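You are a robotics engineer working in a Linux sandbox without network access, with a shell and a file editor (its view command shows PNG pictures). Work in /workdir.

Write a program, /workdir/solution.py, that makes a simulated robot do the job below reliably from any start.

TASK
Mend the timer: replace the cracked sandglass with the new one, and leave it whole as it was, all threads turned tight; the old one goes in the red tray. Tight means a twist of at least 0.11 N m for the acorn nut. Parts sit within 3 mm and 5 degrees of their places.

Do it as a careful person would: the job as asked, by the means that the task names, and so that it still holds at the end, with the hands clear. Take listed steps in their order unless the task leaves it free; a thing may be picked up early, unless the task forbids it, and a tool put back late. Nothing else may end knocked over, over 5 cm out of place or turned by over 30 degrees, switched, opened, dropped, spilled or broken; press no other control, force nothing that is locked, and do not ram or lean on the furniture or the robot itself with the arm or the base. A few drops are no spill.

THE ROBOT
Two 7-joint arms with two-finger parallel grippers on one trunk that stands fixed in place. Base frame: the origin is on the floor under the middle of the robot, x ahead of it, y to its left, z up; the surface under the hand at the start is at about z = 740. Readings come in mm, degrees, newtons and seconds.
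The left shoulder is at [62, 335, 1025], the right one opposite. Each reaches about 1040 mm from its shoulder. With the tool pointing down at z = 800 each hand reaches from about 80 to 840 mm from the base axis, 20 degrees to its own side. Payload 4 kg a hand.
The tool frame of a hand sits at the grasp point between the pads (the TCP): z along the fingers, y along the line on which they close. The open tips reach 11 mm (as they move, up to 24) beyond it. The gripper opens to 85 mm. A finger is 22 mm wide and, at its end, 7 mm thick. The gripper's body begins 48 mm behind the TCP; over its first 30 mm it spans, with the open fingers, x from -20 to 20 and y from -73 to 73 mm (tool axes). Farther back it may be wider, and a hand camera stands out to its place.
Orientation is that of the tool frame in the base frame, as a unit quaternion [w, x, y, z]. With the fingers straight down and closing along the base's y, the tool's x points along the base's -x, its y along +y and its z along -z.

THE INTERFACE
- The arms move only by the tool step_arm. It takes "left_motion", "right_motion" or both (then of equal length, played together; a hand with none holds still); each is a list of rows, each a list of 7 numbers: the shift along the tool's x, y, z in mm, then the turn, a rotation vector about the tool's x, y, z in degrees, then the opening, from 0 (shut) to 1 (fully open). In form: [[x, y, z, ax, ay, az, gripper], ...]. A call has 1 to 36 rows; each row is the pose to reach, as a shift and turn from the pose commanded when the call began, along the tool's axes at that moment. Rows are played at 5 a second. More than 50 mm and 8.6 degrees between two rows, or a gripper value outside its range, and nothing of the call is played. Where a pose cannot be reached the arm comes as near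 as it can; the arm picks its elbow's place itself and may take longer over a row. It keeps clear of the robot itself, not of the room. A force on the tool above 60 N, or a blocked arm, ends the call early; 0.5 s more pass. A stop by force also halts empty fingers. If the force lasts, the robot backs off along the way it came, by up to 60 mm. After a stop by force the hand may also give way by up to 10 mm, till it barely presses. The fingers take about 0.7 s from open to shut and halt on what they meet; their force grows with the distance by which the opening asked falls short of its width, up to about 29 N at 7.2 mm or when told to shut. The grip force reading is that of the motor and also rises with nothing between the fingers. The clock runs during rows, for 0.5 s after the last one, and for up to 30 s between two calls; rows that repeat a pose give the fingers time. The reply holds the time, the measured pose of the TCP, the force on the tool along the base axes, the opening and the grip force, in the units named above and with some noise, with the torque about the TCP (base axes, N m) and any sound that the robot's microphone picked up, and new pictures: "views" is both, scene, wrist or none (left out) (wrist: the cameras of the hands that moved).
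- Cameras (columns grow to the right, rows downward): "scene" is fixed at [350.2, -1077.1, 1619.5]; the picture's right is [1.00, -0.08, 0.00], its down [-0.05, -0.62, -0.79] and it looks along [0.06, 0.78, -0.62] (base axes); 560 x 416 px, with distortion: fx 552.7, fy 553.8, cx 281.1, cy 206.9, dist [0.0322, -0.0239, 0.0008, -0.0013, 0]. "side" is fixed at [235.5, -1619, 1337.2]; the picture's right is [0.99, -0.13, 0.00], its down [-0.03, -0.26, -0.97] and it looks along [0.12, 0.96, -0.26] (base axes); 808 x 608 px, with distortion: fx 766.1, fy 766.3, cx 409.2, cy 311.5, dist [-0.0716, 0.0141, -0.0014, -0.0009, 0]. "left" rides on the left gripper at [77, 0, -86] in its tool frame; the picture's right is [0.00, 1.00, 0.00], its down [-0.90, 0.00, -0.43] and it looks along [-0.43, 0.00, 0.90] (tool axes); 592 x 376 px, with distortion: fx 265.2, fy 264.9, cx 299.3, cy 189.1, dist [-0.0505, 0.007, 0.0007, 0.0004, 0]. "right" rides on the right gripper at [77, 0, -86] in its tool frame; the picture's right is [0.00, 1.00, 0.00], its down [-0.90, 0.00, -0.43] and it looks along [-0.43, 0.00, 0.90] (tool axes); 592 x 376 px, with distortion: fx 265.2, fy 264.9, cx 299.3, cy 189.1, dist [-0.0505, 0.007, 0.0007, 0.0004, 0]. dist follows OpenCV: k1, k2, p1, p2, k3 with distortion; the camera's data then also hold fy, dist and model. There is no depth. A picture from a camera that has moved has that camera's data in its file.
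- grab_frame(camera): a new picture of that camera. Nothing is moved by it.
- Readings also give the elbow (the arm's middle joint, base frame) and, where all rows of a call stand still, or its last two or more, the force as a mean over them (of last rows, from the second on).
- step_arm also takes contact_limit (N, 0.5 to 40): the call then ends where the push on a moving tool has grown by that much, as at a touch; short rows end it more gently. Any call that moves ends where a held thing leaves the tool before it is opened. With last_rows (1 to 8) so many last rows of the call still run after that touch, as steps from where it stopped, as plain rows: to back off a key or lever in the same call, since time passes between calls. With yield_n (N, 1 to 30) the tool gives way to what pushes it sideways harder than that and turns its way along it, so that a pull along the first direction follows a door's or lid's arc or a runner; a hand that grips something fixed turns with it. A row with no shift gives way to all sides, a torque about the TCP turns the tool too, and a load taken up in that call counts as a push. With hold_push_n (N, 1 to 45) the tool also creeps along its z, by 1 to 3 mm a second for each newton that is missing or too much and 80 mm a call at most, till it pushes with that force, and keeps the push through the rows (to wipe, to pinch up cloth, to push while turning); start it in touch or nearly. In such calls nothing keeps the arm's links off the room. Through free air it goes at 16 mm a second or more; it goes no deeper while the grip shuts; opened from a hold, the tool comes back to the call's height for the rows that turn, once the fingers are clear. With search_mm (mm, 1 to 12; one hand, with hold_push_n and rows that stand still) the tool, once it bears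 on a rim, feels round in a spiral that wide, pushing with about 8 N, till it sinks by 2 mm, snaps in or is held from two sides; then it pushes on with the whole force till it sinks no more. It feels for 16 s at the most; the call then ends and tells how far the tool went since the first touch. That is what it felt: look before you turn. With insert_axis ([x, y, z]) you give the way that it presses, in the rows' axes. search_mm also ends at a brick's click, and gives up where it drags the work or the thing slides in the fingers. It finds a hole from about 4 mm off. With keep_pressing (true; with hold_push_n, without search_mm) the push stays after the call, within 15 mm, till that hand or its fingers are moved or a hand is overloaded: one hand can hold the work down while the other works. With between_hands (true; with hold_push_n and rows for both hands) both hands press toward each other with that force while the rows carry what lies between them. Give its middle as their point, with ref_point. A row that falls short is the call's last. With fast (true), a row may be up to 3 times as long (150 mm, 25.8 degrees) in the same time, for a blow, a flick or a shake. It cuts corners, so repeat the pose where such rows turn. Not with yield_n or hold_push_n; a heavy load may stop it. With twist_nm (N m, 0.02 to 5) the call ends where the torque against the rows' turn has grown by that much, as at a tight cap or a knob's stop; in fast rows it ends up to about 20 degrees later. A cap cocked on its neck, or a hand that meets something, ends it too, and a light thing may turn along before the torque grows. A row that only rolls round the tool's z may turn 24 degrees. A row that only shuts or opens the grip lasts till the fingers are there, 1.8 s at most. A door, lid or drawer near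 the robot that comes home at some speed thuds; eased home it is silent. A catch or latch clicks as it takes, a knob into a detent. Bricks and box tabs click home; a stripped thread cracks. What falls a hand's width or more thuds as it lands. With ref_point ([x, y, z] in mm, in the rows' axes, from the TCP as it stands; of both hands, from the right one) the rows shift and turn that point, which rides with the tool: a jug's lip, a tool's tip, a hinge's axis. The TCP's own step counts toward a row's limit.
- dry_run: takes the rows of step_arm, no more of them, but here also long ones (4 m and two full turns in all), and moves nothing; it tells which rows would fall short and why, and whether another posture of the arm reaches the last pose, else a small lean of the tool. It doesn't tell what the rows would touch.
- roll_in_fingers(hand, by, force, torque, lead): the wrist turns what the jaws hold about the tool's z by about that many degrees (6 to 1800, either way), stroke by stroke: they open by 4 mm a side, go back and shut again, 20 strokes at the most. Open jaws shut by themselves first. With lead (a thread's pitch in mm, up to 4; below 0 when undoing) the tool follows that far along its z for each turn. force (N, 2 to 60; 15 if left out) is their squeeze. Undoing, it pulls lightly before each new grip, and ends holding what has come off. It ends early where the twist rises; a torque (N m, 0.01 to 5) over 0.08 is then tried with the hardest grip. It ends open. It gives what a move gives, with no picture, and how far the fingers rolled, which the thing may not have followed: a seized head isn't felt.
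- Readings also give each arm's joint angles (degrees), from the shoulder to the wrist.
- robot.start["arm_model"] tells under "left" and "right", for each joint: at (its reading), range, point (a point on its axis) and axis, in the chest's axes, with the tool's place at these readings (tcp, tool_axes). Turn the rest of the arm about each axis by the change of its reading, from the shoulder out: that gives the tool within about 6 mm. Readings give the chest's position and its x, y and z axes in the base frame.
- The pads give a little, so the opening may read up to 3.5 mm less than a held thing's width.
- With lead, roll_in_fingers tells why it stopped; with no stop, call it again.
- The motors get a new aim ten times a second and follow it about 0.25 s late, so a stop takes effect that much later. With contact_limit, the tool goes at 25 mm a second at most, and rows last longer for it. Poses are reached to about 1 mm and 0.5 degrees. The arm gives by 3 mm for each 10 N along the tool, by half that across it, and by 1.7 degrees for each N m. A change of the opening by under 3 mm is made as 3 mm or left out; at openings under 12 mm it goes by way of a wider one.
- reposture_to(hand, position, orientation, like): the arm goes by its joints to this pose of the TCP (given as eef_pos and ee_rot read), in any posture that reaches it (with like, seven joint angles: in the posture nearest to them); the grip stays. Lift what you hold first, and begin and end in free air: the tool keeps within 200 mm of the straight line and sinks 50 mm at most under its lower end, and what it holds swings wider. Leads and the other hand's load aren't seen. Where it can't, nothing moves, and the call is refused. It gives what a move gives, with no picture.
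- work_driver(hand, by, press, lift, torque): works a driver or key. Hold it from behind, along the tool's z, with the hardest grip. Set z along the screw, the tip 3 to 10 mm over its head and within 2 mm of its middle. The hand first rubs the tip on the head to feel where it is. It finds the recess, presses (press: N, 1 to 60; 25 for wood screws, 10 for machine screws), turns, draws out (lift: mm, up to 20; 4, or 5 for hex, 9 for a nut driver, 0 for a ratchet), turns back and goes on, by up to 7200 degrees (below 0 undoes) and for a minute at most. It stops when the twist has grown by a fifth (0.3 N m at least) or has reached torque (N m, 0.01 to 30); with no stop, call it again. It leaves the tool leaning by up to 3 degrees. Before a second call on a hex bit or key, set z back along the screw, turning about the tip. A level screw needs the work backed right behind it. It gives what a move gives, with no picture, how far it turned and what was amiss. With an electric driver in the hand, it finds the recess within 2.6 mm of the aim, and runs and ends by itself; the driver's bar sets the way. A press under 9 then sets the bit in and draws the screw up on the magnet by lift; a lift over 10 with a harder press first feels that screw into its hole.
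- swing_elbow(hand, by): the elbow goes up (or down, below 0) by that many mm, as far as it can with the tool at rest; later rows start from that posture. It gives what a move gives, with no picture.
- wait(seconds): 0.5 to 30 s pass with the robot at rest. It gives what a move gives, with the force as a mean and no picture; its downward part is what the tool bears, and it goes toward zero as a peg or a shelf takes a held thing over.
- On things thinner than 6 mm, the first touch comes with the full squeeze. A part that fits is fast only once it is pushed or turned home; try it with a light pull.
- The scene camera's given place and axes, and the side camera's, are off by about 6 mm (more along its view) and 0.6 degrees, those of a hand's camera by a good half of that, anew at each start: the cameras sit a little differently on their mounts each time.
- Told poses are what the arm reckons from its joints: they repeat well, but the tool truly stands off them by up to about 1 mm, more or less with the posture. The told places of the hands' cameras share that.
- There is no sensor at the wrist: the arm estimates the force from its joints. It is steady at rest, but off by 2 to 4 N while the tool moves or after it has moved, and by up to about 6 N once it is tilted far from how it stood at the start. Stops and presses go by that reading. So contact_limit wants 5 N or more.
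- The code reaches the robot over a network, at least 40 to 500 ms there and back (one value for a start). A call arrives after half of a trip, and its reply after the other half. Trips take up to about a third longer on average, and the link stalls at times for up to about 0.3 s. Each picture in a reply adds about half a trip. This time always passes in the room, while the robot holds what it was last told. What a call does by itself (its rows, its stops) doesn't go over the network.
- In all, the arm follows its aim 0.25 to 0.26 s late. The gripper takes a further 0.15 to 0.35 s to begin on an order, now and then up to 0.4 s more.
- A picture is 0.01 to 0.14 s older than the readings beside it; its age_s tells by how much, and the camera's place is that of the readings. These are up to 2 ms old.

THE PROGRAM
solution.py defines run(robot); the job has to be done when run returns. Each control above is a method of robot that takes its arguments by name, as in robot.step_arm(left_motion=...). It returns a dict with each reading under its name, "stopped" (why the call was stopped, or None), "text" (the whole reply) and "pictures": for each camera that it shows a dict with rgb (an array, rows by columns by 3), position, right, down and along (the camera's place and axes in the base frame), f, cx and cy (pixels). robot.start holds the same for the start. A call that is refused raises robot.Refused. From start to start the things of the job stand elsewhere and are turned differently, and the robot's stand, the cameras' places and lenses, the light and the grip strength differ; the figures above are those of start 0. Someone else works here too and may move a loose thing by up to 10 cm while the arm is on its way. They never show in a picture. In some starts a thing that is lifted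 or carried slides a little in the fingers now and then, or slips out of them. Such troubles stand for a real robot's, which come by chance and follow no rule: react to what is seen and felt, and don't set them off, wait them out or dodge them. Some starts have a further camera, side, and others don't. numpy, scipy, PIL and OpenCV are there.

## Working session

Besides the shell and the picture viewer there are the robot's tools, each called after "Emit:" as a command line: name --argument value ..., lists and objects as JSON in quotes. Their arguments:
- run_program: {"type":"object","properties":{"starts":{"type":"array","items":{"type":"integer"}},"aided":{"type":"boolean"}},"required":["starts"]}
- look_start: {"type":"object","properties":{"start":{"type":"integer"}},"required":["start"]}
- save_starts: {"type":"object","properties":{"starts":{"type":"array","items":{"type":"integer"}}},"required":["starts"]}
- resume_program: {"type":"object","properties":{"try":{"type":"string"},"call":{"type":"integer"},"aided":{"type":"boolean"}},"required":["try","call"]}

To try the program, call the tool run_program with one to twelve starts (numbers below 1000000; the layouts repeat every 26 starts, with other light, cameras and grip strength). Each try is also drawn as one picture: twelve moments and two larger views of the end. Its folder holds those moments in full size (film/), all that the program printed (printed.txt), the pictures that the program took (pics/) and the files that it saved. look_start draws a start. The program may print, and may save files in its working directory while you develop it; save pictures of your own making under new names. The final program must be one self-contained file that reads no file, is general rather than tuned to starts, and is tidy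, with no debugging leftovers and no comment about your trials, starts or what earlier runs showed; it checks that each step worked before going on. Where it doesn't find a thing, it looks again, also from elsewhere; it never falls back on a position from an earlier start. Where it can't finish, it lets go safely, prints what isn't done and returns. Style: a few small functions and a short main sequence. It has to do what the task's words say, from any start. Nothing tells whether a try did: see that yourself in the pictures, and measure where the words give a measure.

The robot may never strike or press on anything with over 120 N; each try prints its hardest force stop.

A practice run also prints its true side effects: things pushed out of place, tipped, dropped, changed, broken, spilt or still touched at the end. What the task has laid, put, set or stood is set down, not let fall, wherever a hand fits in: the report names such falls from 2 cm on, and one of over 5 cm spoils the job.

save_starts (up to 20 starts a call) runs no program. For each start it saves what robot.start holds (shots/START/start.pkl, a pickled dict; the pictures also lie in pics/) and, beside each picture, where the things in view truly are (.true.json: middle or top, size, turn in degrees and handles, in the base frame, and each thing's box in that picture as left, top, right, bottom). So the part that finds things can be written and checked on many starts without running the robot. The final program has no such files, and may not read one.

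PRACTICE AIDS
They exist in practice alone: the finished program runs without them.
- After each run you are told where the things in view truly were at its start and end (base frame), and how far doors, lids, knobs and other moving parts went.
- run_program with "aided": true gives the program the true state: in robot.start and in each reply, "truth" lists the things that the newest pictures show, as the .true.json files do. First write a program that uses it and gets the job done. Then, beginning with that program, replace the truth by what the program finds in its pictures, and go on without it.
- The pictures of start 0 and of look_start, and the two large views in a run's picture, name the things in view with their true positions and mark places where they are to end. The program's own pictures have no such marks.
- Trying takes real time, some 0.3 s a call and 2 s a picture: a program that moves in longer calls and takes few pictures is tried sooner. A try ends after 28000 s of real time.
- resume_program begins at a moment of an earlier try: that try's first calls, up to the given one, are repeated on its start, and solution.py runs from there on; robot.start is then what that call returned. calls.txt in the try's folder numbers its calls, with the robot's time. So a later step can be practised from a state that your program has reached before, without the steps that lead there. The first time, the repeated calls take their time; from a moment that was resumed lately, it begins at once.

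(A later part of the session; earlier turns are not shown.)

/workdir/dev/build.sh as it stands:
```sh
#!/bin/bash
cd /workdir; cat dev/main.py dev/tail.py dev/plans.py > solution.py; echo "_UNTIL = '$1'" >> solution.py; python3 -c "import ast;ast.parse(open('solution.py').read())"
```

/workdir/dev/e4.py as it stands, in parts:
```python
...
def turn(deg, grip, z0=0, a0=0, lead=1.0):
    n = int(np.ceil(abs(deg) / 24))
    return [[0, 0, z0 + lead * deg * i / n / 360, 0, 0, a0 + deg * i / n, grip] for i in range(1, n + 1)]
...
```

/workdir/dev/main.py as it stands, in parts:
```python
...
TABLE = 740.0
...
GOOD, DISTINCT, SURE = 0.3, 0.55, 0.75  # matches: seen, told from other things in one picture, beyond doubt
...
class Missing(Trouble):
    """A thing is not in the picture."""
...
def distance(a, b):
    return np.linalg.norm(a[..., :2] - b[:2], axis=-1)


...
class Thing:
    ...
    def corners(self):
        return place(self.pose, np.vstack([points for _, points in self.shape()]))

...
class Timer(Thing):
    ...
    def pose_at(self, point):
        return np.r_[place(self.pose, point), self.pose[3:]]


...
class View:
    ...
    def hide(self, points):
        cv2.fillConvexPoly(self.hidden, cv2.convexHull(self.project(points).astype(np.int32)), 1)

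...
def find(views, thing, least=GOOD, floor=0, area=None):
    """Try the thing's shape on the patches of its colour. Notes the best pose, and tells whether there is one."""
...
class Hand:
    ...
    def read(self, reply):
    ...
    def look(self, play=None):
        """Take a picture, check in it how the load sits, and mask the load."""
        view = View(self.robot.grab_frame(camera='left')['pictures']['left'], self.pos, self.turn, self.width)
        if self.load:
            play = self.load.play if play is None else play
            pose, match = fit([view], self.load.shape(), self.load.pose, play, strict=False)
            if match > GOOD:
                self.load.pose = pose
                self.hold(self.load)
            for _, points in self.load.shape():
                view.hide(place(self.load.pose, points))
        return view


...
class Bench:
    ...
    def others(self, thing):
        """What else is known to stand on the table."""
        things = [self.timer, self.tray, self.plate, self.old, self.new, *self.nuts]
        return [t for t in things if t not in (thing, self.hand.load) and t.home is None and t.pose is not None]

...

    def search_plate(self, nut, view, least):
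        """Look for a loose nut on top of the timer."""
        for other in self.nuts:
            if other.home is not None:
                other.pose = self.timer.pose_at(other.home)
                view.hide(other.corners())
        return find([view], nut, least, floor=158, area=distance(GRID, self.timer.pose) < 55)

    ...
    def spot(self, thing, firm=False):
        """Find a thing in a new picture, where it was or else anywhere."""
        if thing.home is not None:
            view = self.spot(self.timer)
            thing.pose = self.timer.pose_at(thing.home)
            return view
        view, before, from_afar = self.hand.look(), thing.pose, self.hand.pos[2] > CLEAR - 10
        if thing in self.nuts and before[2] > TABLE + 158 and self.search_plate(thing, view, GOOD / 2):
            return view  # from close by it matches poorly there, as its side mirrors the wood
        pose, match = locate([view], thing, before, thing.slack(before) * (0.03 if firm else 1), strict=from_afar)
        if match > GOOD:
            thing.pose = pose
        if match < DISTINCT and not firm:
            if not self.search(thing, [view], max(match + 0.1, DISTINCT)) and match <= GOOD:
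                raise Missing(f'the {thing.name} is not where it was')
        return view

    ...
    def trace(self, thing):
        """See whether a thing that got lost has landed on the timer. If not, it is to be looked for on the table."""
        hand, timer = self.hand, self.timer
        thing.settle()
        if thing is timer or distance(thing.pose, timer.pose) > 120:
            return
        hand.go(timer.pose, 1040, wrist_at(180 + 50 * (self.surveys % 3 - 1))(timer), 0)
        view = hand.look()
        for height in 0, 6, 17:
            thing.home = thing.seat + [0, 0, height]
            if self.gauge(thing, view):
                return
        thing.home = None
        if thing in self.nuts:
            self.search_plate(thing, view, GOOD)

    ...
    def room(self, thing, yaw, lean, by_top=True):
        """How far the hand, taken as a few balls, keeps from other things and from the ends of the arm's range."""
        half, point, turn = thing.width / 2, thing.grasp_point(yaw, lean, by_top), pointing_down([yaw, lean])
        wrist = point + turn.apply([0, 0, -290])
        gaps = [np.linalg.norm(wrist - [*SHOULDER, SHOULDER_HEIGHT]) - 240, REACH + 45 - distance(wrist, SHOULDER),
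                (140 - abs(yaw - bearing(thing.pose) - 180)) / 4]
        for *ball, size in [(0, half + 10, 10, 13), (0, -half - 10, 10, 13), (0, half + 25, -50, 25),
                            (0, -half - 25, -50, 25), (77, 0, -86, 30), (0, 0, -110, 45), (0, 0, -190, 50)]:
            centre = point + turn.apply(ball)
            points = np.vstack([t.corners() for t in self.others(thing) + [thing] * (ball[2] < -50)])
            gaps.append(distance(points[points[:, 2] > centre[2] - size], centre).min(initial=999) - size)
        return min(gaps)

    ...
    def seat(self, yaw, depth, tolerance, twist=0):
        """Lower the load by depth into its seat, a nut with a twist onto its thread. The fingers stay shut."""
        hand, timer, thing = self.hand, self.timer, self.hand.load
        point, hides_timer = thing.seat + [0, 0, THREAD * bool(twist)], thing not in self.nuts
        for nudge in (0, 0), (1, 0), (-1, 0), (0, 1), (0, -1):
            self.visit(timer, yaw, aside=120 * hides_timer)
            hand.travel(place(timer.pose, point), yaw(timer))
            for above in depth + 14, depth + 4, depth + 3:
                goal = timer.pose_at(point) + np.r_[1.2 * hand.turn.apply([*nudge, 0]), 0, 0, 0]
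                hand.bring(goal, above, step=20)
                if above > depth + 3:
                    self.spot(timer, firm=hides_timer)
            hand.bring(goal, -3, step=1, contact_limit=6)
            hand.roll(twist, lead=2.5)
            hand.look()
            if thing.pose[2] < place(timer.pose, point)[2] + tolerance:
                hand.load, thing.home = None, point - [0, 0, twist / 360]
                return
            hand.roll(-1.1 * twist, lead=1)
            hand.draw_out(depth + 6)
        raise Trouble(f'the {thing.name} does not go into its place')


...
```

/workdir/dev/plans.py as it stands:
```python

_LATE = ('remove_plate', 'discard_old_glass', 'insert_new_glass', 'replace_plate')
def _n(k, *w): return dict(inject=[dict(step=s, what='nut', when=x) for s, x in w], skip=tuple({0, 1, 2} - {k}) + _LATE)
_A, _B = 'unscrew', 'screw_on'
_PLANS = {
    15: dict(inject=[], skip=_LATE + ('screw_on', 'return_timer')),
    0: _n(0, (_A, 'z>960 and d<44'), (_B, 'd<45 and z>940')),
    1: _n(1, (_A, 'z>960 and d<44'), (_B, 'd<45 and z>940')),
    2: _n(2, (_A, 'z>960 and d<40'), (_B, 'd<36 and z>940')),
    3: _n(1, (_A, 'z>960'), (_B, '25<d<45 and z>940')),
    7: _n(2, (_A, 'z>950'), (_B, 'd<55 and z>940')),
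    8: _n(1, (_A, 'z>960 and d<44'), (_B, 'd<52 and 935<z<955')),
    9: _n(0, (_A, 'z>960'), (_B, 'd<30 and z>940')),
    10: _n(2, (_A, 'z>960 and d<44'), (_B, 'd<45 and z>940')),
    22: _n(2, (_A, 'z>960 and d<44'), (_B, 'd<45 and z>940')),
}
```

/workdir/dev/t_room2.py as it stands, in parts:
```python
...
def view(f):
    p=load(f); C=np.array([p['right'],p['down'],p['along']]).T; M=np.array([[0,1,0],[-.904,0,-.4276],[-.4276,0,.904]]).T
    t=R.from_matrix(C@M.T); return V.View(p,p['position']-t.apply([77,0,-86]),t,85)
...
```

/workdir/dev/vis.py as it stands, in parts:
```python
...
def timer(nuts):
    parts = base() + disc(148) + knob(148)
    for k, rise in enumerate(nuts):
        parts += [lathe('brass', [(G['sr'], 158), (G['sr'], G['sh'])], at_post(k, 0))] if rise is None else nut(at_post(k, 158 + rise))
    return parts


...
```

View /workdir/runs/028_start3/contact.png

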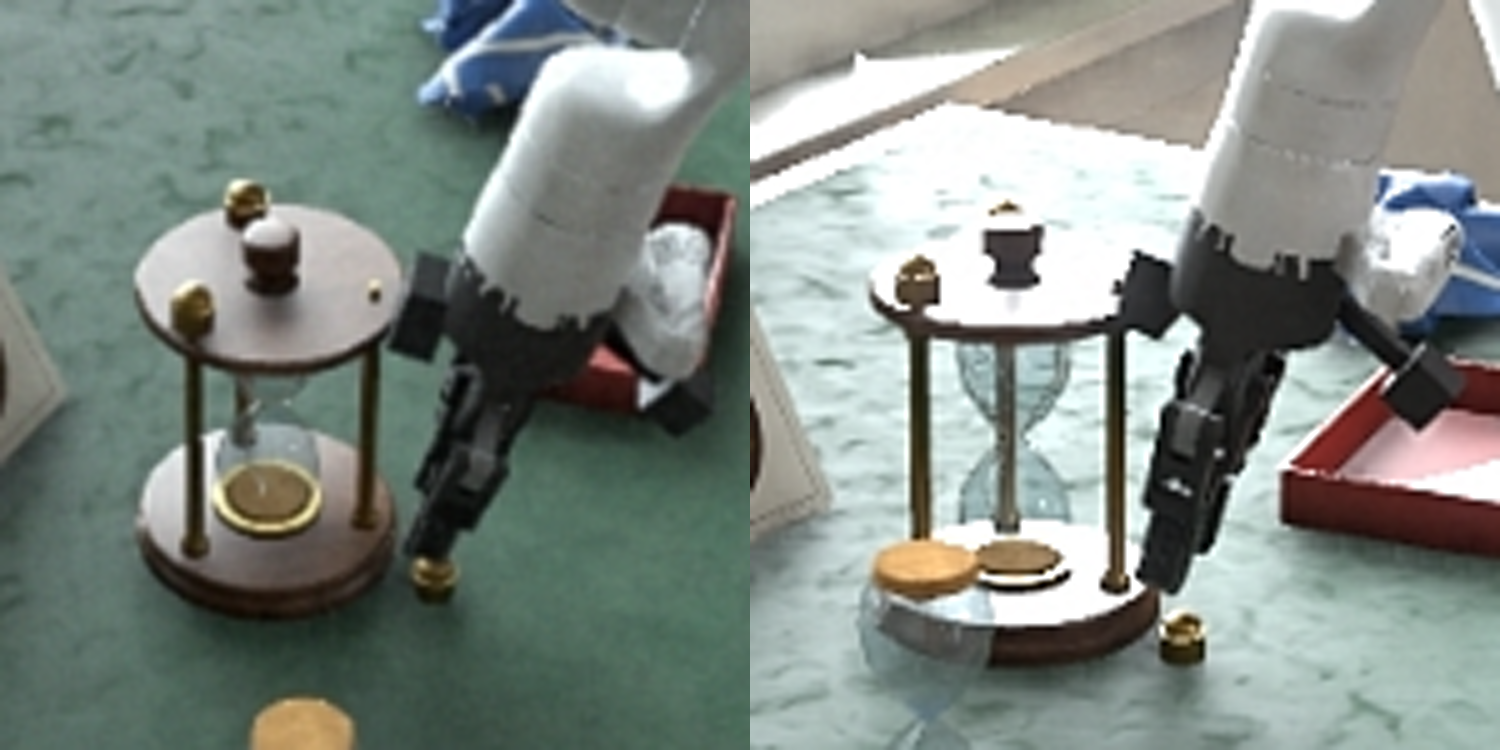

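```bash
cd /workdir && python3 - <<'E'
s=open('dev/main.py').read()
def rep(a,b):
    global s
    assert s.count(a)==1,(a,s.count(a)); s=s.replace(a,b)
rep("""        for *ball, size in [(0, half + 10, 10, 13), (0, -half - 10, 10, 13), (0, half + 25, -50, 25),
                            (0, -half - 25, -50, 25), (77, 0, -86, 30), (0, 0, -110, 45), (0, 0, -190, 50)]:
            centre = point + turn.apply(ball)
            points = np.vstack([t.corners() for t in self.others(thing) + [thing] * (ball[2] < -50)])
            gaps.append(distance(points[points[:, 2] > centre[2] - size], centre).min(initial=999) - size)
""","""        for x, y, z, size in [(0, half + 10, 10, 13), (0, half + 25, -50, 25), (77, 0, -86, 30), (-52, 25, -97, 22),
                              (0, 0, -110, 45), (0, 0, -190, 50)]:
            points = np.vstack([t.corners() for t in self.others(thing) + [thing] * (z < -50)])
            for centre in point + turn.apply([(x, y, z), (x, -y, z)]):
                gaps.append(distance(points[points[:, 2] > centre[2] - size], centre).min(initial=999) - size)
""")
rep("""        if thing in self.nuts and before[2] > TABLE + 158 and self.search_plate(thing, view, GOOD / 2):
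            return view  # from close by it matches poorly there, as its side mirrors the wood
""","")
rep("""        if match > GOOD:
            thing.pose = pose
        if match < DISTINCT and not firm:
            if not self.search(thing, [view], max(match + 0.1, DISTINCT)) and match <= GOOD:
                raise Missing(f'the {thing.name} is not where it was')
        return view
""","""        on_plate = thing in self.nuts and before[2] > TABLE + 158  # there it mirrors the wood and matches poorly
        seen = match > (GOOD / 2 if on_plate else GOOD)
        if seen:
            thing.pose = pose
        if match < DISTINCT and not firm:
            search, least = (self.search_plate, GOOD / 2) if on_plate else (self.search, DISTINCT)
            if not search(thing, [view], max(match + 0.1, least)) and not seen:
                raise Missing(f'the {thing.name} is not where it was')
        return view
""")
rep("""    def search_plate(self, nut, view, least):""","""    def search_plate(self, nut, views, least=GOOD):""")
rep("""            if other.home is not None:
                other.pose = self.timer.pose_at(other.home)
                view.hide(other.corners())
        return find([view], nut,""","""            for view in views if other.home is not None else ():
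                other.pose = self.timer.pose_at(other.home)
                view.hide(other.corners())
        return find(views, nut,""")
rep("self.search_plate(thing, view, GOOD)","self.search_plate(thing, [view])")
rep("aside=120 * hides_timer)","aside=120 if hides_timer else 35)")
open('dev/main.py','w').write(s)
open('dev/plans.py','w').write('''
_LATE = ('remove_plate', 'discard_old_glass', 'insert_new_glass', 'replace_plate')
def _n(k, *w): return dict(inject=[dict(step=s, what='nut', when=x) for s, x in w], skip=tuple({0, 1, 2} - {k}) + _LATE)
_A, _B = 'unscrew', 'screw_on'
_PLANS = {
    3: _n(1, (_A, 'z>960'), (_B, '25<d<45 and z>940')),
    2: _n(2, (_A, 'd>60'), (_B, 'd<36 and z>940')),
    0: _n(0, (_A, 'd>55'), (_B, 'd<130 and z>940')),
    11: _n(1, (_A, 'd>60'), (_B, 'd<125 and z>940')),
    12: _n(2, (_A, 'z>955'), (_B, 'd<135 and z>940')),
    13: _n(1, (_A, 'd>52'), (_B, 'd<120 and z>940')),
    14: _n(0, (_A, 'd>65'), (_B, 'd<140 and z>940')),
    17: _n(2, (_A, 'd>55'), (_B, 'd<110 and z>940')),
}
''')
E
awk 'length>120' dev/main.py; bash dev/build.sh
```

```text
(no output)
```

Emit:
run_program --starts '[3,2,0,11,12,13,14,17]' --aided true

```text
start 3: the program ran to its end; ended at 508 s after 215 calls; force stops 0; side effects: none; picture: runs/029_start3/film.png
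truly, at the start (base frame, mm): sand timer frame middle [545.0, 46.0, 823.0], turned -142.0 degrees; new sandglass middle [419.0, 290.0, 813.0], turned 127.0 degrees; timer top plate middle [545.0, 46.0, 904.0], turned -142.0 degrees; acorn nut middle [576.0, 7.0, 909.0], turned -142.0 degrees; acorn nut middle [563.0, 93.0, 909.0], turned -142.0 degrees; acorn nut middle [496.0, 39.0, 909.0], turned -142.0 degrees; cracked sandglass middle [545.0, 46.0, 823.0], turned -142.0 degrees; red tray top [448.0, -200.0, 744.0], turned -80.0 degrees; glass board middle [485.0, 319.0, 744.0], turned -107.0 degrees; red tray middle [448.0, -200.0, 755.0], turned -80.0 degrees
truly, at the end (base frame, mm): sand timer frame middle [540.0, 49.0, 823.0], turned -142.0 degrees; new sandglass middle [419.0, 290.0, 813.0], turned 127.0 degrees; timer top plate middle [540.0, 49.0, 904.0], turned -142.0 degrees; acorn nut middle [571.0, 10.0, 909.0], turned -142.0 degrees; acorn nut middle [559.0, 95.0, 909.0], turned -142.0 degrees; acorn nut middle [491.0, 42.0, 909.0], turned 70.0 degrees; cracked sandglass middle [540.0, 50.0, 823.0], turned -145.0 degrees; red tray top [448.0, -200.0, 744.0], turned -80.0 degrees; glass board middle [485.0, 319.0, 744.0], turned -107.0 degrees; sand timer leaflet middle [795.0, 198.0, 873.0], turned -95.0 degrees
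unscrew: injected slip
screw_on: injected slip
The timer is mended.

start 2: the program ran to its end; ended at 680 s after 314 calls; force stops 0; side effects: none; picture: runs/029_start2/film.png
truly, at the start (base frame, mm): sand timer frame middle [545.0, 87.0, 823.0], turned -110.0 degrees; new sandglass middle [477.0, 292.0, 813.0], turned -132.0 degrees; timer top plate middle [545.0, 87.0, 904.0], turned -110.0 degrees; acorn nut middle [592.0, 70.0, 909.0], turned -110.0 degrees; acorn nut middle [536.0, 136.0, 909.0], turned -110.0 degrees; acorn nut middle [507.0, 55.0, 909.0], turned -110.0 degrees; cracked sandglass middle [545.0, 87.0, 823.0], turned -110.0 degrees; red tray top [486.0, -148.0, 744.0], turned -71.0 degrees; red tray middle [486.0, -148.0, 755.0], turned -71.0 degrees; glass board middle [544.0, 300.0, 744.0], turned -116.0 degrees
truly, at the end (base frame, mm): sand timer frame middle [546.0, 85.0, 823.0], turned -112.0 degrees; new sandglass middle [477.0, 292.0, 813.0], turned -132.0 degrees; timer top plate middle [545.0, 85.0, 904.0], turned -112.0 degrees; acorn nut middle [484.0, 481.0, 751.0], turned 67.0 degrees; acorn nut middle [539.0, 134.0, 909.0], turned -112.0 degrees; acorn nut middle [506.0, 54.0, 909.0], turned -101.0 degrees; cracked sandglass middle [546.0, 85.0, 823.0], turned -112.0 degrees; red tray top [486.0, -148.0, 744.0], turned -71.0 degrees; glass board middle [544.0, 300.0, 744.0], turned -116.0 degrees; red tray middle [486.0, -148.0, 755.0], turned -71.0 degrees
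unscrew: injected slip
unscrew: the acorn nut has moved
screw_on: the acorn nut has moved
screw_on: the acorn nut has moved
screw_on: injected slip
screw_on: the fingers did not close on the part
screw_on: the fingers did not close on the part
screw_on: the fingers did not close on the part
screw_on: the fingers did not close on the part
screw_on: the fingers did not close on the part
screw_on: the fingers did not close on the part
screw_on: the acorn nut has moved
Not done: screw on, return timer

start 0: the program ran to its end; ended at 526 s after 255 calls; force stops 0; side effects: none; picture: runs/029_start0/film.png
truly, at the start (base frame, mm): sand timer frame middle [346.0, -36.0, 823.0], turned -133.0 degrees; new sandglass middle [542.0, 189.0, 813.0], turned 55.0 degrees; timer top plate middle [346.0, -36.0, 904.0], turned -133.0 degrees; acorn nut middle [382.0, -71.0, 909.0], turned -133.0 degrees; acorn nut middle [357.0, 12.0, 909.0], turned -133.0 degrees; acorn nut middle [298.0, -51.0, 909.0], turned -133.0 degrees; cracked sandglass middle [346.0, -36.0, 823.0], turned -133.0 degrees; red tray top [473.0, -296.0, 744.0], turned -90.0 degrees; red tray middle [473.0, -296.0, 755.0], turned -90.0 degrees; glass board middle [492.0, 192.0, 744.0], turned -80.0 degrees
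truly, at the end (base frame, mm): sand timer frame middle [348.0, -29.0, 823.0], turned -134.0 degrees; new sandglass middle [542.0, 189.0, 813.0], turned 55.0 degrees; timer top plate middle [348.0, -29.0, 904.0], turned -134.0 degrees; acorn nut middle [384.0, -64.0, 909.0], turned -134.0 degrees; acorn nut middle [361.0, 20.0, 909.0], turned 135.0 degrees; acorn nut middle [300.0, -42.0, 909.0], turned -134.0 degrees; cracked sandglass middle [348.0, -29.0, 823.0], turned -134.0 degrees; red tray top [473.0, -296.0, 744.0], turned -90.0 degrees; glass board middle [492.0, 192.0, 744.0], turned -80.0 degrees; red tray middle [473.0, -296.0, 755.0], turned -90.0 degrees
unscrew: injected slip
screw_on: injected slip
The timer is mended.

start 11: the program ran to its end; ended at 836 s after 346 calls; force stops 0; side effects: none; picture: runs/029_start11/film.png
truly, at the start (base frame, mm): sand timer frame middle [533.0, 217.0, 823.0], turned -136.0 degrees; new sandglass middle [512.0, 392.0, 813.0], turned 128.0 degrees; timer top plate middle [532.0, 217.0, 904.0], turned -136.0 degrees; acorn nut middle [567.0, 181.0, 909.0], turned -136.0 degrees; acorn nut middle [547.0, 265.0, 909.0], turned -136.0 degrees; acorn nut middle [484.0, 205.0, 909.0], turned -136.0 degrees; cracked sandglass middle [533.0, 217.0, 823.0], turned -136.0 degrees; red tray top [453.0, -61.0, 744.0], turned -59.0 degrees; glass board middle [462.0, 413.0, 744.0], turned -94.0 degrees; red tray middle [453.0, -61.0, 755.0], turned -59.0 degrees
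truly, at the end (base frame, mm): sand timer frame middle [526.0, 214.0, 823.0], turned -134.0 degrees; new sandglass middle [512.0, 392.0, 813.0], turned 128.0 degrees; timer top plate middle [526.0, 214.0, 904.0], turned -134.0 degrees; acorn nut middle [563.0, 179.0, 909.0], turned -134.0 degrees; acorn nut middle [538.0, 262.0, 909.0], turned -134.0 degrees; acorn nut middle [587.0, 158.0, 751.0], turned -115.0 degrees; cracked sandglass middle [526.0, 214.0, 823.0], turned -134.0 degrees; red tray top [453.0, -61.0, 744.0], turned -59.0 degrees; red tray middle [453.0, -61.0, 755.0], turned -59.0 degrees
unscrew: injected slip
unscrew: the hand does not get to the acorn nut
unscrew: the acorn nut is not where it was
screw_on: injected slip
screw_on: the acorn nut slipped out of the fingers
screw_on: the fingers did not close on the part
screw_on: the fingers did not close on the part
screw_on: the fingers did not close on the part
screw_on: the fingers did not close on the part
screw_on: the fingers did not close on the part
screw_on: the fingers did not close on the part
screw_on: the fingers did not close on the part
screw_on: the fingers did not close on the part
Not done: screw on, return timer

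start 12: the program ran to its end; ended at 405 s after 170 calls; force stops 0; side effects: none; picture: runs/029_start12/film.png
truly, at the start (base frame, mm): sand timer frame middle [496.0, 50.0, 823.0], turned -129.0 degrees; new sandglass middle [544.0, 224.0, 813.0], turned -33.0 degrees; timer top plate middle [496.0, 50.0, 904.0], turned -129.0 degrees; acorn nut middle [535.0, 19.0, 909.0], turned -129.0 degrees; acorn nut middle [504.0, 99.0, 909.0], turned -129.0 degrees; acorn nut middle [449.0, 32.0, 909.0], turned -129.0 degrees; cracked sandglass middle [496.0, 50.0, 823.0], turned -129.0 degrees; red tray top [566.0, -232.0, 744.0], turned -70.0 degrees; red tray middle [566.0, -232.0, 755.0], turned -70.0 degrees
truly, at the end (base frame, mm): sand timer frame middle [496.0, 49.0, 823.0], turned -131.0 degrees; new sandglass middle [544.0, 224.0, 813.0], turned -33.0 degrees; timer top plate middle [496.0, 49.0, 904.0], turned -131.0 degrees; acorn nut middle [679.0, -102.0, 751.0], turned -34.0 degrees; acorn nut middle [505.0, 98.0, 909.0], turned -131.0 degrees; acorn nut middle [449.0, 32.0, 909.0], turned -131.0 degrees; cracked sandglass middle [496.0, 49.0, 823.0], turned -130.0 degrees; red tray top [566.0, -232.0, 744.0], turned -70.0 degrees; glass board middle [580.0, 258.0, 744.0], turned -78.0 degrees
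unscrew: injected slip
unscrew: the acorn nut has moved
unscrew: the acorn nut has moved
unscrew: the acorn nut has moved
unscrew: the acorn nut has moved
unscrew: the acorn nut has moved
unscrew: the acorn nut has moved
unscrew: the acorn nut has moved
unscrew: the acorn nut has moved
unscrew: the acorn nut has moved
Not done: unscrew, remove plate, discard old glass, insert new glass, replace plate, screw on, return timer

start 13: the program ran to its end; ended at 592 s after 235 calls; force stops 0; side effects: none; picture: runs/029_start13/film.png
truly, at the start (base frame, mm): sand timer frame middle [623.0, 121.0, 823.0], turned -111.0 degrees; new sandglass middle [585.0, 364.0, 813.0], turned -143.0 degrees; timer top plate middle [623.0, 121.0, 904.0], turned -111.0 degrees; acorn nut middle [670.0, 103.0, 909.0], turned -111.0 degrees; acorn nut middle [615.0, 170.0, 909.0], turned -111.0 degrees; acorn nut middle [584.0, 89.0, 909.0], turned -111.0 degrees; cracked sandglass middle [623.0, 121.0, 823.0], turned -111.0 degrees; red tray top [522.0, -107.0, 744.0], turned -85.0 degrees; glass board middle [539.0, 340.0, 744.0], turned -80.0 degrees; red tray middle [522.0, -107.0, 755.0], turned -85.0 degrees
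truly, at the end (base frame, mm): sand timer frame middle [619.0, 117.0, 823.0], turned -113.0 degrees; new sandglass middle [585.0, 364.0, 813.0], turned -143.0 degrees; timer top plate middle [619.0, 117.0, 904.0], turned -113.0 degrees; acorn nut middle [665.0, 97.0, 909.0], turned -113.0 degrees; acorn nut middle [613.0, 167.0, 909.0], turned -113.0 degrees; acorn nut middle [579.0, 87.0, 909.0], turned 158.0 degrees; cracked sandglass middle [619.0, 117.0, 823.0], turned -113.0 degrees; red tray top [522.0, -107.0, 744.0], turned -85.0 degrees; red tray middle [522.0, -107.0, 755.0], turned -85.0 degrees; glass board middle [539.0, 340.0, 744.0], turned -80.0 degrees
unscrew: injected slip
screw_on: injected slip
The timer is mended.

start 14: the program ran to its end; ended at 574 s after 273 calls; force stops 0; side effects: none; picture: runs/029_start14/film.png
truly, at the start (base frame, mm): sand timer frame middle [368.0, 51.0, 823.0], turned -54.0 degrees; new sandglass middle [446.0, 313.0, 813.0], turned -179.0 degrees; timer top plate middle [367.0, 51.0, 904.0], turned -54.0 degrees; acorn nut middle [408.0, 80.0, 909.0], turned -54.0 degrees; acorn nut middle [322.0, 71.0, 909.0], turned -54.0 degrees; acorn nut middle [373.0, 1.0, 909.0], turned -54.0 degrees; cracked sandglass middle [368.0, 51.0, 823.0], turned -54.0 degrees; red tray top [464.0, -152.0, 744.0], turned -92.0 degrees; red tray middle [464.0, -152.0, 755.0], turned -92.0 degrees; glass board middle [491.0, 318.0, 744.0], turned -94.0 degrees
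truly, at the end (base frame, mm): sand timer frame middle [375.0, 55.0, 823.0], turned -55.0 degrees; new sandglass middle [446.0, 313.0, 813.0], turned -179.0 degrees; timer top plate middle [375.0, 55.0, 904.0], turned -55.0 degrees; acorn nut middle [416.0, 84.0, 909.0], turned -144.0 degrees; acorn nut middle [330.0, 76.0, 909.0], turned -55.0 degrees; acorn nut middle [380.0, 5.0, 909.0], turned -55.0 degrees; cracked sandglass middle [375.0, 55.0, 823.0], turned -55.0 degrees; red tray top [464.0, -152.0, 744.0], turned -92.0 degrees; glass board middle [491.0, 318.0, 744.0], turned -94.0 degrees; red tray middle [464.0, -152.0, 755.0], turned -92.0 degrees
unscrew: injected slip
unscrew: the acorn nut has moved
screw_on: injected slip
The timer is mended.

start 17: the program ran to its end; ended at 623 s after 285 calls; force stops 0; side effects: none; picture: runs/029_start17/film.png
truly, at the start (base frame, mm): sand timer frame middle [509.0, 29.0, 823.0], turned -81.0 degrees; new sandglass middle [415.0, 178.0, 813.0], turned -59.0 degrees; timer top plate middle [509.0, 29.0, 904.0], turned -81.0 degrees; acorn nut middle [559.0, 37.0, 909.0], turned -81.0 degrees; acorn nut middle [477.0, 68.0, 909.0], turned -81.0 degrees; acorn nut middle [492.0, -18.0, 909.0], turned -81.0 degrees; cracked sandglass middle [509.0, 29.0, 823.0], turned -81.0 degrees; red tray top [461.0, -221.0, 744.0], turned -125.0 degrees; red tray middle [461.0, -221.0, 755.0], turned -125.0 degrees; glass board middle [432.0, 219.0, 744.0], turned -119.0 degrees
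truly, at the end (base frame, mm): sand timer frame middle [513.0, 31.0, 823.0], turned -80.0 degrees; new sandglass middle [415.0, 178.0, 813.0], turned -59.0 degrees; timer top plate middle [512.0, 31.0, 904.0], turned -80.0 degrees; acorn nut middle [562.0, 40.0, 909.0], turned -87.0 degrees; acorn nut middle [481.0, 69.0, 909.0], turned -80.0 degrees; acorn nut middle [496.0, -16.0, 909.0], turned -80.0 degrees; cracked sandglass middle [513.0, 31.0, 823.0], turned -80.0 degrees; red tray top [461.0, -221.0, 744.0], turned -125.0 degrees; glass board middle [432.0, 219.0, 744.0], turned -119.0 degrees
unscrew: injected slip
screw_on: injected slip
The timer is mended.
```

```bash
cd /workdir && cp dev/main.py solution.py && wc -l solution.py && for s in 2 12; do echo == $s; grep -A30 INJECT runs/029_start$s/log.txt | grep -v zfit | cut -c1-170 | head -90; done
```

```text
1004 solution.py
== 2
159 INJECT {'step': 'unscrew', 'what': 'nut', 'when': 'd>60'} [595.6 125.6 964.8]
162    SOUND ['heard: thud']
164    landed [('acorn nut', [676.0, 200.0, 751.0], 90), ('acorn nut', [539.0, 134.0, 909.0], 0), ('acorn nut', [506.0, 54.0, 909.0], 0)]
164 !! unscrew: injected slip
173  find acorn nut 1 158 >0.30 1.2s False
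178  find acorn nut 1 0 >0.55 0.6s True [676.7 200.8 750.5  90.    0.  313.6] m 0.90 err [ 0.3  0.5 -0.5] tilt 90
178  #20 spot acorn nut [676.7 200.8 750.5 313.6] m 0.00 err [ 0.3  0.5 -0.5] tilt 90 hand [597.2 164.1 964.8] 253 -0 j3 19.3
180  #21 spot acorn nut [674.8 199.3 750.5 313.9] m 0.76 err [-1.5 -1.  -0.5] tilt 90 hand [676.1 200.7 965. ] 233 0 j3 15.4
180  take acorn nut wrist 146 lean 0 lies True top (True,) room 26
190  #22 spot acorn nut [676.3 201.7 750.5 314.1] m 0.91 err [-0.1  1.3 -0.5] tilt 90 hand [674.5 198.6 839.7] 146 -0 j3 -2.7
197  #23 held acorn nut [ 1.2 -0.3 14.6] [750.5  90.    0. ] m 0.91 err [ 0.   0.1 -0.5] tilt 90
210  #24 held acorn nut [ 1.2 -0.3 14.7] [789.4  90.5  -0.3] m 0.89 err [-0.2  0.1 -0.6] tilt 90
214    stop [536.6, 466.1, 765.0] [0.0, 0.6, 2.8] stopped in row 14 (left hand): the force on the tool changed by as much as was asked; the commanded pose now l 
225  #25 spot acorn nut [536.1 462.  750.5 256.8] m 0.89 err [-0.4 -0.9 -0.5] tilt 90 hand [536.2 465.8 964.7] 255 0 j3 30.6
225  take acorn nut wrist 151 lean 0 lies True top (True,) room 28
235  #26 spot acorn nut [535.8 463.1 750.5 256.2] m 0.96 err [-0.7  0.3 -0.5] tilt 90 hand [536.4 460.5 840.7] 152 -0 j3 4.1
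242  #27 held acorn nut [-0.  -0.  14.7] [750.5  90.    0. ] m 0.90 err [-0.6  0.   0.5] tilt 90
253  #28 held acorn nut [-0. -0. 15.] [789.9  90.1  -0. ] m 0.95 err [ 0.1  0.5 -0.1] tilt 90
258    stop [536.2, 464.2, 765.2] [-0.9, 1.7, 1.8] stopped in row 13 (left hand): the force on the tool changed by as much as was asked; the commanded pose now l 
268  #29 spot acorn nut [534.5 462.2 750.5 194.4] m 0.94 err [-0.6 -1.3 -0.5] tilt 90 hand [536.6 463.8 964.5] 256 -0 j3 28.4
268  take acorn nut wrist 269 lean 30.0 lies True top (True,) room 13
277  find acorn nut 1 0 >0.64 2.0s True [536.5 456.1 750.5   0.    0.  195.6] m 0.69 err [ 1.5 -7.9  0. ] tilt 90
277  #30 spot acorn nut [536.5 456.1 750.5 195.6] m 0.54 err [ 1.5 -7.9  0. ] tilt 90 hand [531.5 474.1 817.7] 267 30 j3 19.5
277 !! unscrew: the acorn nut has moved
294  #31 spot acorn nut [534.7 459.1 750.5 195.6] m 0.61 err [-0.3 -4.9  0. ] tilt 90 hand [535.8 456.8 964.6] 257 0 j3 30.5
294  take acorn nut wrist 256 lean 0 lies False top () room 16
--
435 INJECT {'step': 'screw_on', 'what': 'nut', 'when': 'd<36 and z>940'} [510.4  80.5 965. ]
443    landed [('acorn nut', [511.0, 82.0, 908.0], 90), ('acorn nut', [539.0, 134.0, 909.0], 0), ('acorn nut', [506.0, 54.0, 909.0], 0)]
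443 !! screw_on: injected slip
452  find acorn nut 1 158 >0.30 0.4s True [510.4  81.  908.5  90.    0.  192.3] m 0.76 err [-0.7 -0.5  0.5] tilt 90
456  #47 spot acorn nut [511.1  81.9 908.5 193.6] m 0.63 err [-0.1  0.4  0.5] tilt 90 hand [510.7  80.8 965. ] 60 0 j3 -28.2
456  take acorn nut wrist 72 lean 0 lies True top (True,) room -1
463 !! screw_on: the fingers did not close on the part
475  #48 spot acorn nut [510.2  82.  908.5 195.1] m 0.60 err [ 0.1 -0.5  0.5] tilt 90 hand [511.6  82.4 964.9] 60 0 j3 -26.4
475  take acorn nut wrist 74 lean 0 lies True top (True,) room -1
482 !! screw_on: the fingers did not close on the part
494  #49 spot acorn nut [509.6  82.3 908.5 196.4] m 0.63 err [ 0.5 -0.2  0.5] tilt 90 hand [510.8  82.  965.8] 60 -0 j3 -25.1
494  take acorn nut wrist 255 lean 0 lies True top (True,) room -1
506 !! screw_on: the fingers did not close on the part
517  #50 spot acorn nut [508.9  82.5 908.5 197.7] m 0.61 err [-0.2 -0.   0.5] tilt 90 hand [509.8  81.9 965.2] 60 0 j3 -25.6
517  take acorn nut wrist 77 lean 0 lies True top (True,) room -1
524 !! screw_on: the fingers did not close on the part
536  #51 spot acorn nut [507.7  83.2 908.5 199.1] m 0.66 err [-0.4 -0.4  0.5] tilt 90 hand [508.6  83.1 964.5] 60 0 j3 -25.5
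536  take acorn nut wrist 78 lean 0 lies True top (True,) room -1
543 !! screw_on: the fingers did not close on the part
556  #52 spot acorn nut [506.3  83.5 908.5 201.6] m 0.78 err [ 0.1 -0.   0.5] tilt 90 hand [507.4  84.  965.9] 60 0 j3 -26.3
556  take acorn nut wrist 81 lean 0 lies True top (True,) room -0
563 !! screw_on: the fingers did not close on the part
575  #53 spot acorn nut [507.5  84.9 908.5 203.6] m 0.79 err [0.3 0.4 0.5] tilt 90 hand [505.9  82.6 964.7] 60 -0 j3 -25.3
575  take acorn nut wrist 247 lean 15.0 lies True top (True,) room -0
586  #54 held acorn nut [-0.4 -0.4 23.1] [908.5  90.    0. ] m 0.62 err [-0.3  1.1  0.5] tilt 94
589    SHORT None 952.7 None None at [512.   87.7 946.4] 219 15 [29.2, 38.1, 15.8, 73.5, -21.7, 79.8, -48.7]
599  #55 held acorn nut [-0.2 -0.4 23.7] [790.1  89.5  -0.3] m 0.60 err [-0.5  1.4  0.2] tilt 94
== 12
163 INJECT {'step': 'unscrew', 'what': 'nut', 'when': 'z>955'} [533.6  16.3 965. ]
168    landed [('acorn nut', [679.0, -102.0, 751.0], 0), ('acorn nut', [505.0, 98.0, 909.0], 0), ('acorn nut', [449.0, 32.0, 909.0], 0)]
168 !! unscrew: injected slip
178  find acorn nut 1 158 >0.30 3.2s False
183  find acorn nut 1 0 >0.55 3.7s False
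183  #20 MISSING acorn nut m 0.12 err [  85.2  -15.6 -158. ] tilt 0
198  find acorn nut 3 0 >0.30 7.5s True [ 678.6 -101.9  750.5  119.     0.    89. ] m 0.61 err [ 0.1  0.1 -0.7] tilt 0
209  find acorn nut 1 0 >0.55 3.0s True [ 677.8 -101.4  750.5    0.     0.    89. ] m 0.55 err [-1.2  0.6  0. ] tilt 0
209  #24 spot acorn nut [ 677.8 -101.4  750.5   89. ] m 0.22 err [-1.2  0.6  0. ] tilt 0 hand [624.2 -61.7 965.9] 176 0 j3 -1.1
209  take acorn nut wrist 49 lean 30.0 lies False top (True,) room 2
215    SHORT [ 673.  -102.6] 965.0 13.987474223432287 30.0 at [625.3 -62.3 966.3] 137 1 [34.6, 68.5, -1.0, 3.6, 1.1, 108.3, 8.3]
221  #25 spot acorn nut [ 678.8 -101.1  750.5   89. ] m 0.93 err [-0.2  0.9  0. ] tilt 0 hand [625.  -62.5 817.3] 172 1 j3 -1.6
221 !! unscrew: the acorn nut has moved
234  #26 spot acorn nut [ 677.6 -101.5  750.5   89. ] m 0.59 err [-1.4  0.5  0. ] tilt 0 hand [622.  -60.6 964.3] 176 0 j3 -2.1
234  take acorn nut wrist 49 lean 30.0 lies False top (True,) room 2
236    SHORT [ 672.8 -102.7] 965.0 13.987474223432287 30.0 at [622.8 -61.9 963.9] 135 1 [34.8, 69.6, 1.4, 1.5, -1.2, 110.0, 10.2]
242  #27 spot acorn nut [ 678.8 -101.2  750.5   89. ] m 0.94 err [-0.2  0.8  0. ] tilt 0 hand [622.6 -61.8 818.4] 170 1 j3 1.3
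242 !! unscrew: the acorn nut has moved
255  #28 spot acorn nut [ 677.7 -101.4  750.5   89. ] m 0.57 err [-1.3  0.6  0. ] tilt 0 hand [621.5 -61.5 965.8] 176 -0 j3 -1.2
255  take acorn nut wrist 49 lean 30.0 lies False top (True,) room 2
257    SHORT [ 672.8 -102.6] 965.0 13.987474223432287 30.0 at [622.6 -63.1 965. ] 134 1 [34.9, 69.1, -0.9, 2.4, 1.3, 109.4, 10.8]
264  #29 spot acorn nut [ 678.8 -100.9  750.5   89. ] m 0.90 err [-0.2  1.1  0. ] tilt 0 hand [622.  -62.8 817.7] 169 1 j3 -2.2
264 !! unscrew: the acorn nut has moved
276  #30 spot acorn nut [ 677.9 -101.4  750.5   89. ] m 0.57 err [-1.1  0.6  0. ] tilt 0 hand [622.6 -60.5 963.8] 176 0 j3 -1.6
276  take acorn nut wrist 49 lean 30.0 lies False top (True,) room 2
278    SHORT [ 673.  -102.6] 965.0 13.987474223432287 30.0 at [623.3 -61.9 964. ] 135 1 [35.0, 69.2, 2.5, 2.3, -1.9, 109.6, 10.2]
285  #31 spot acorn nut [ 678.8 -101.1  750.5   89. ] m 0.94 err [-0.2  0.9  0. ] tilt 0 hand [623.4 -61.  818. ] 170 1 j3 1.8
285 !! unscrew: the acorn nut has moved
```

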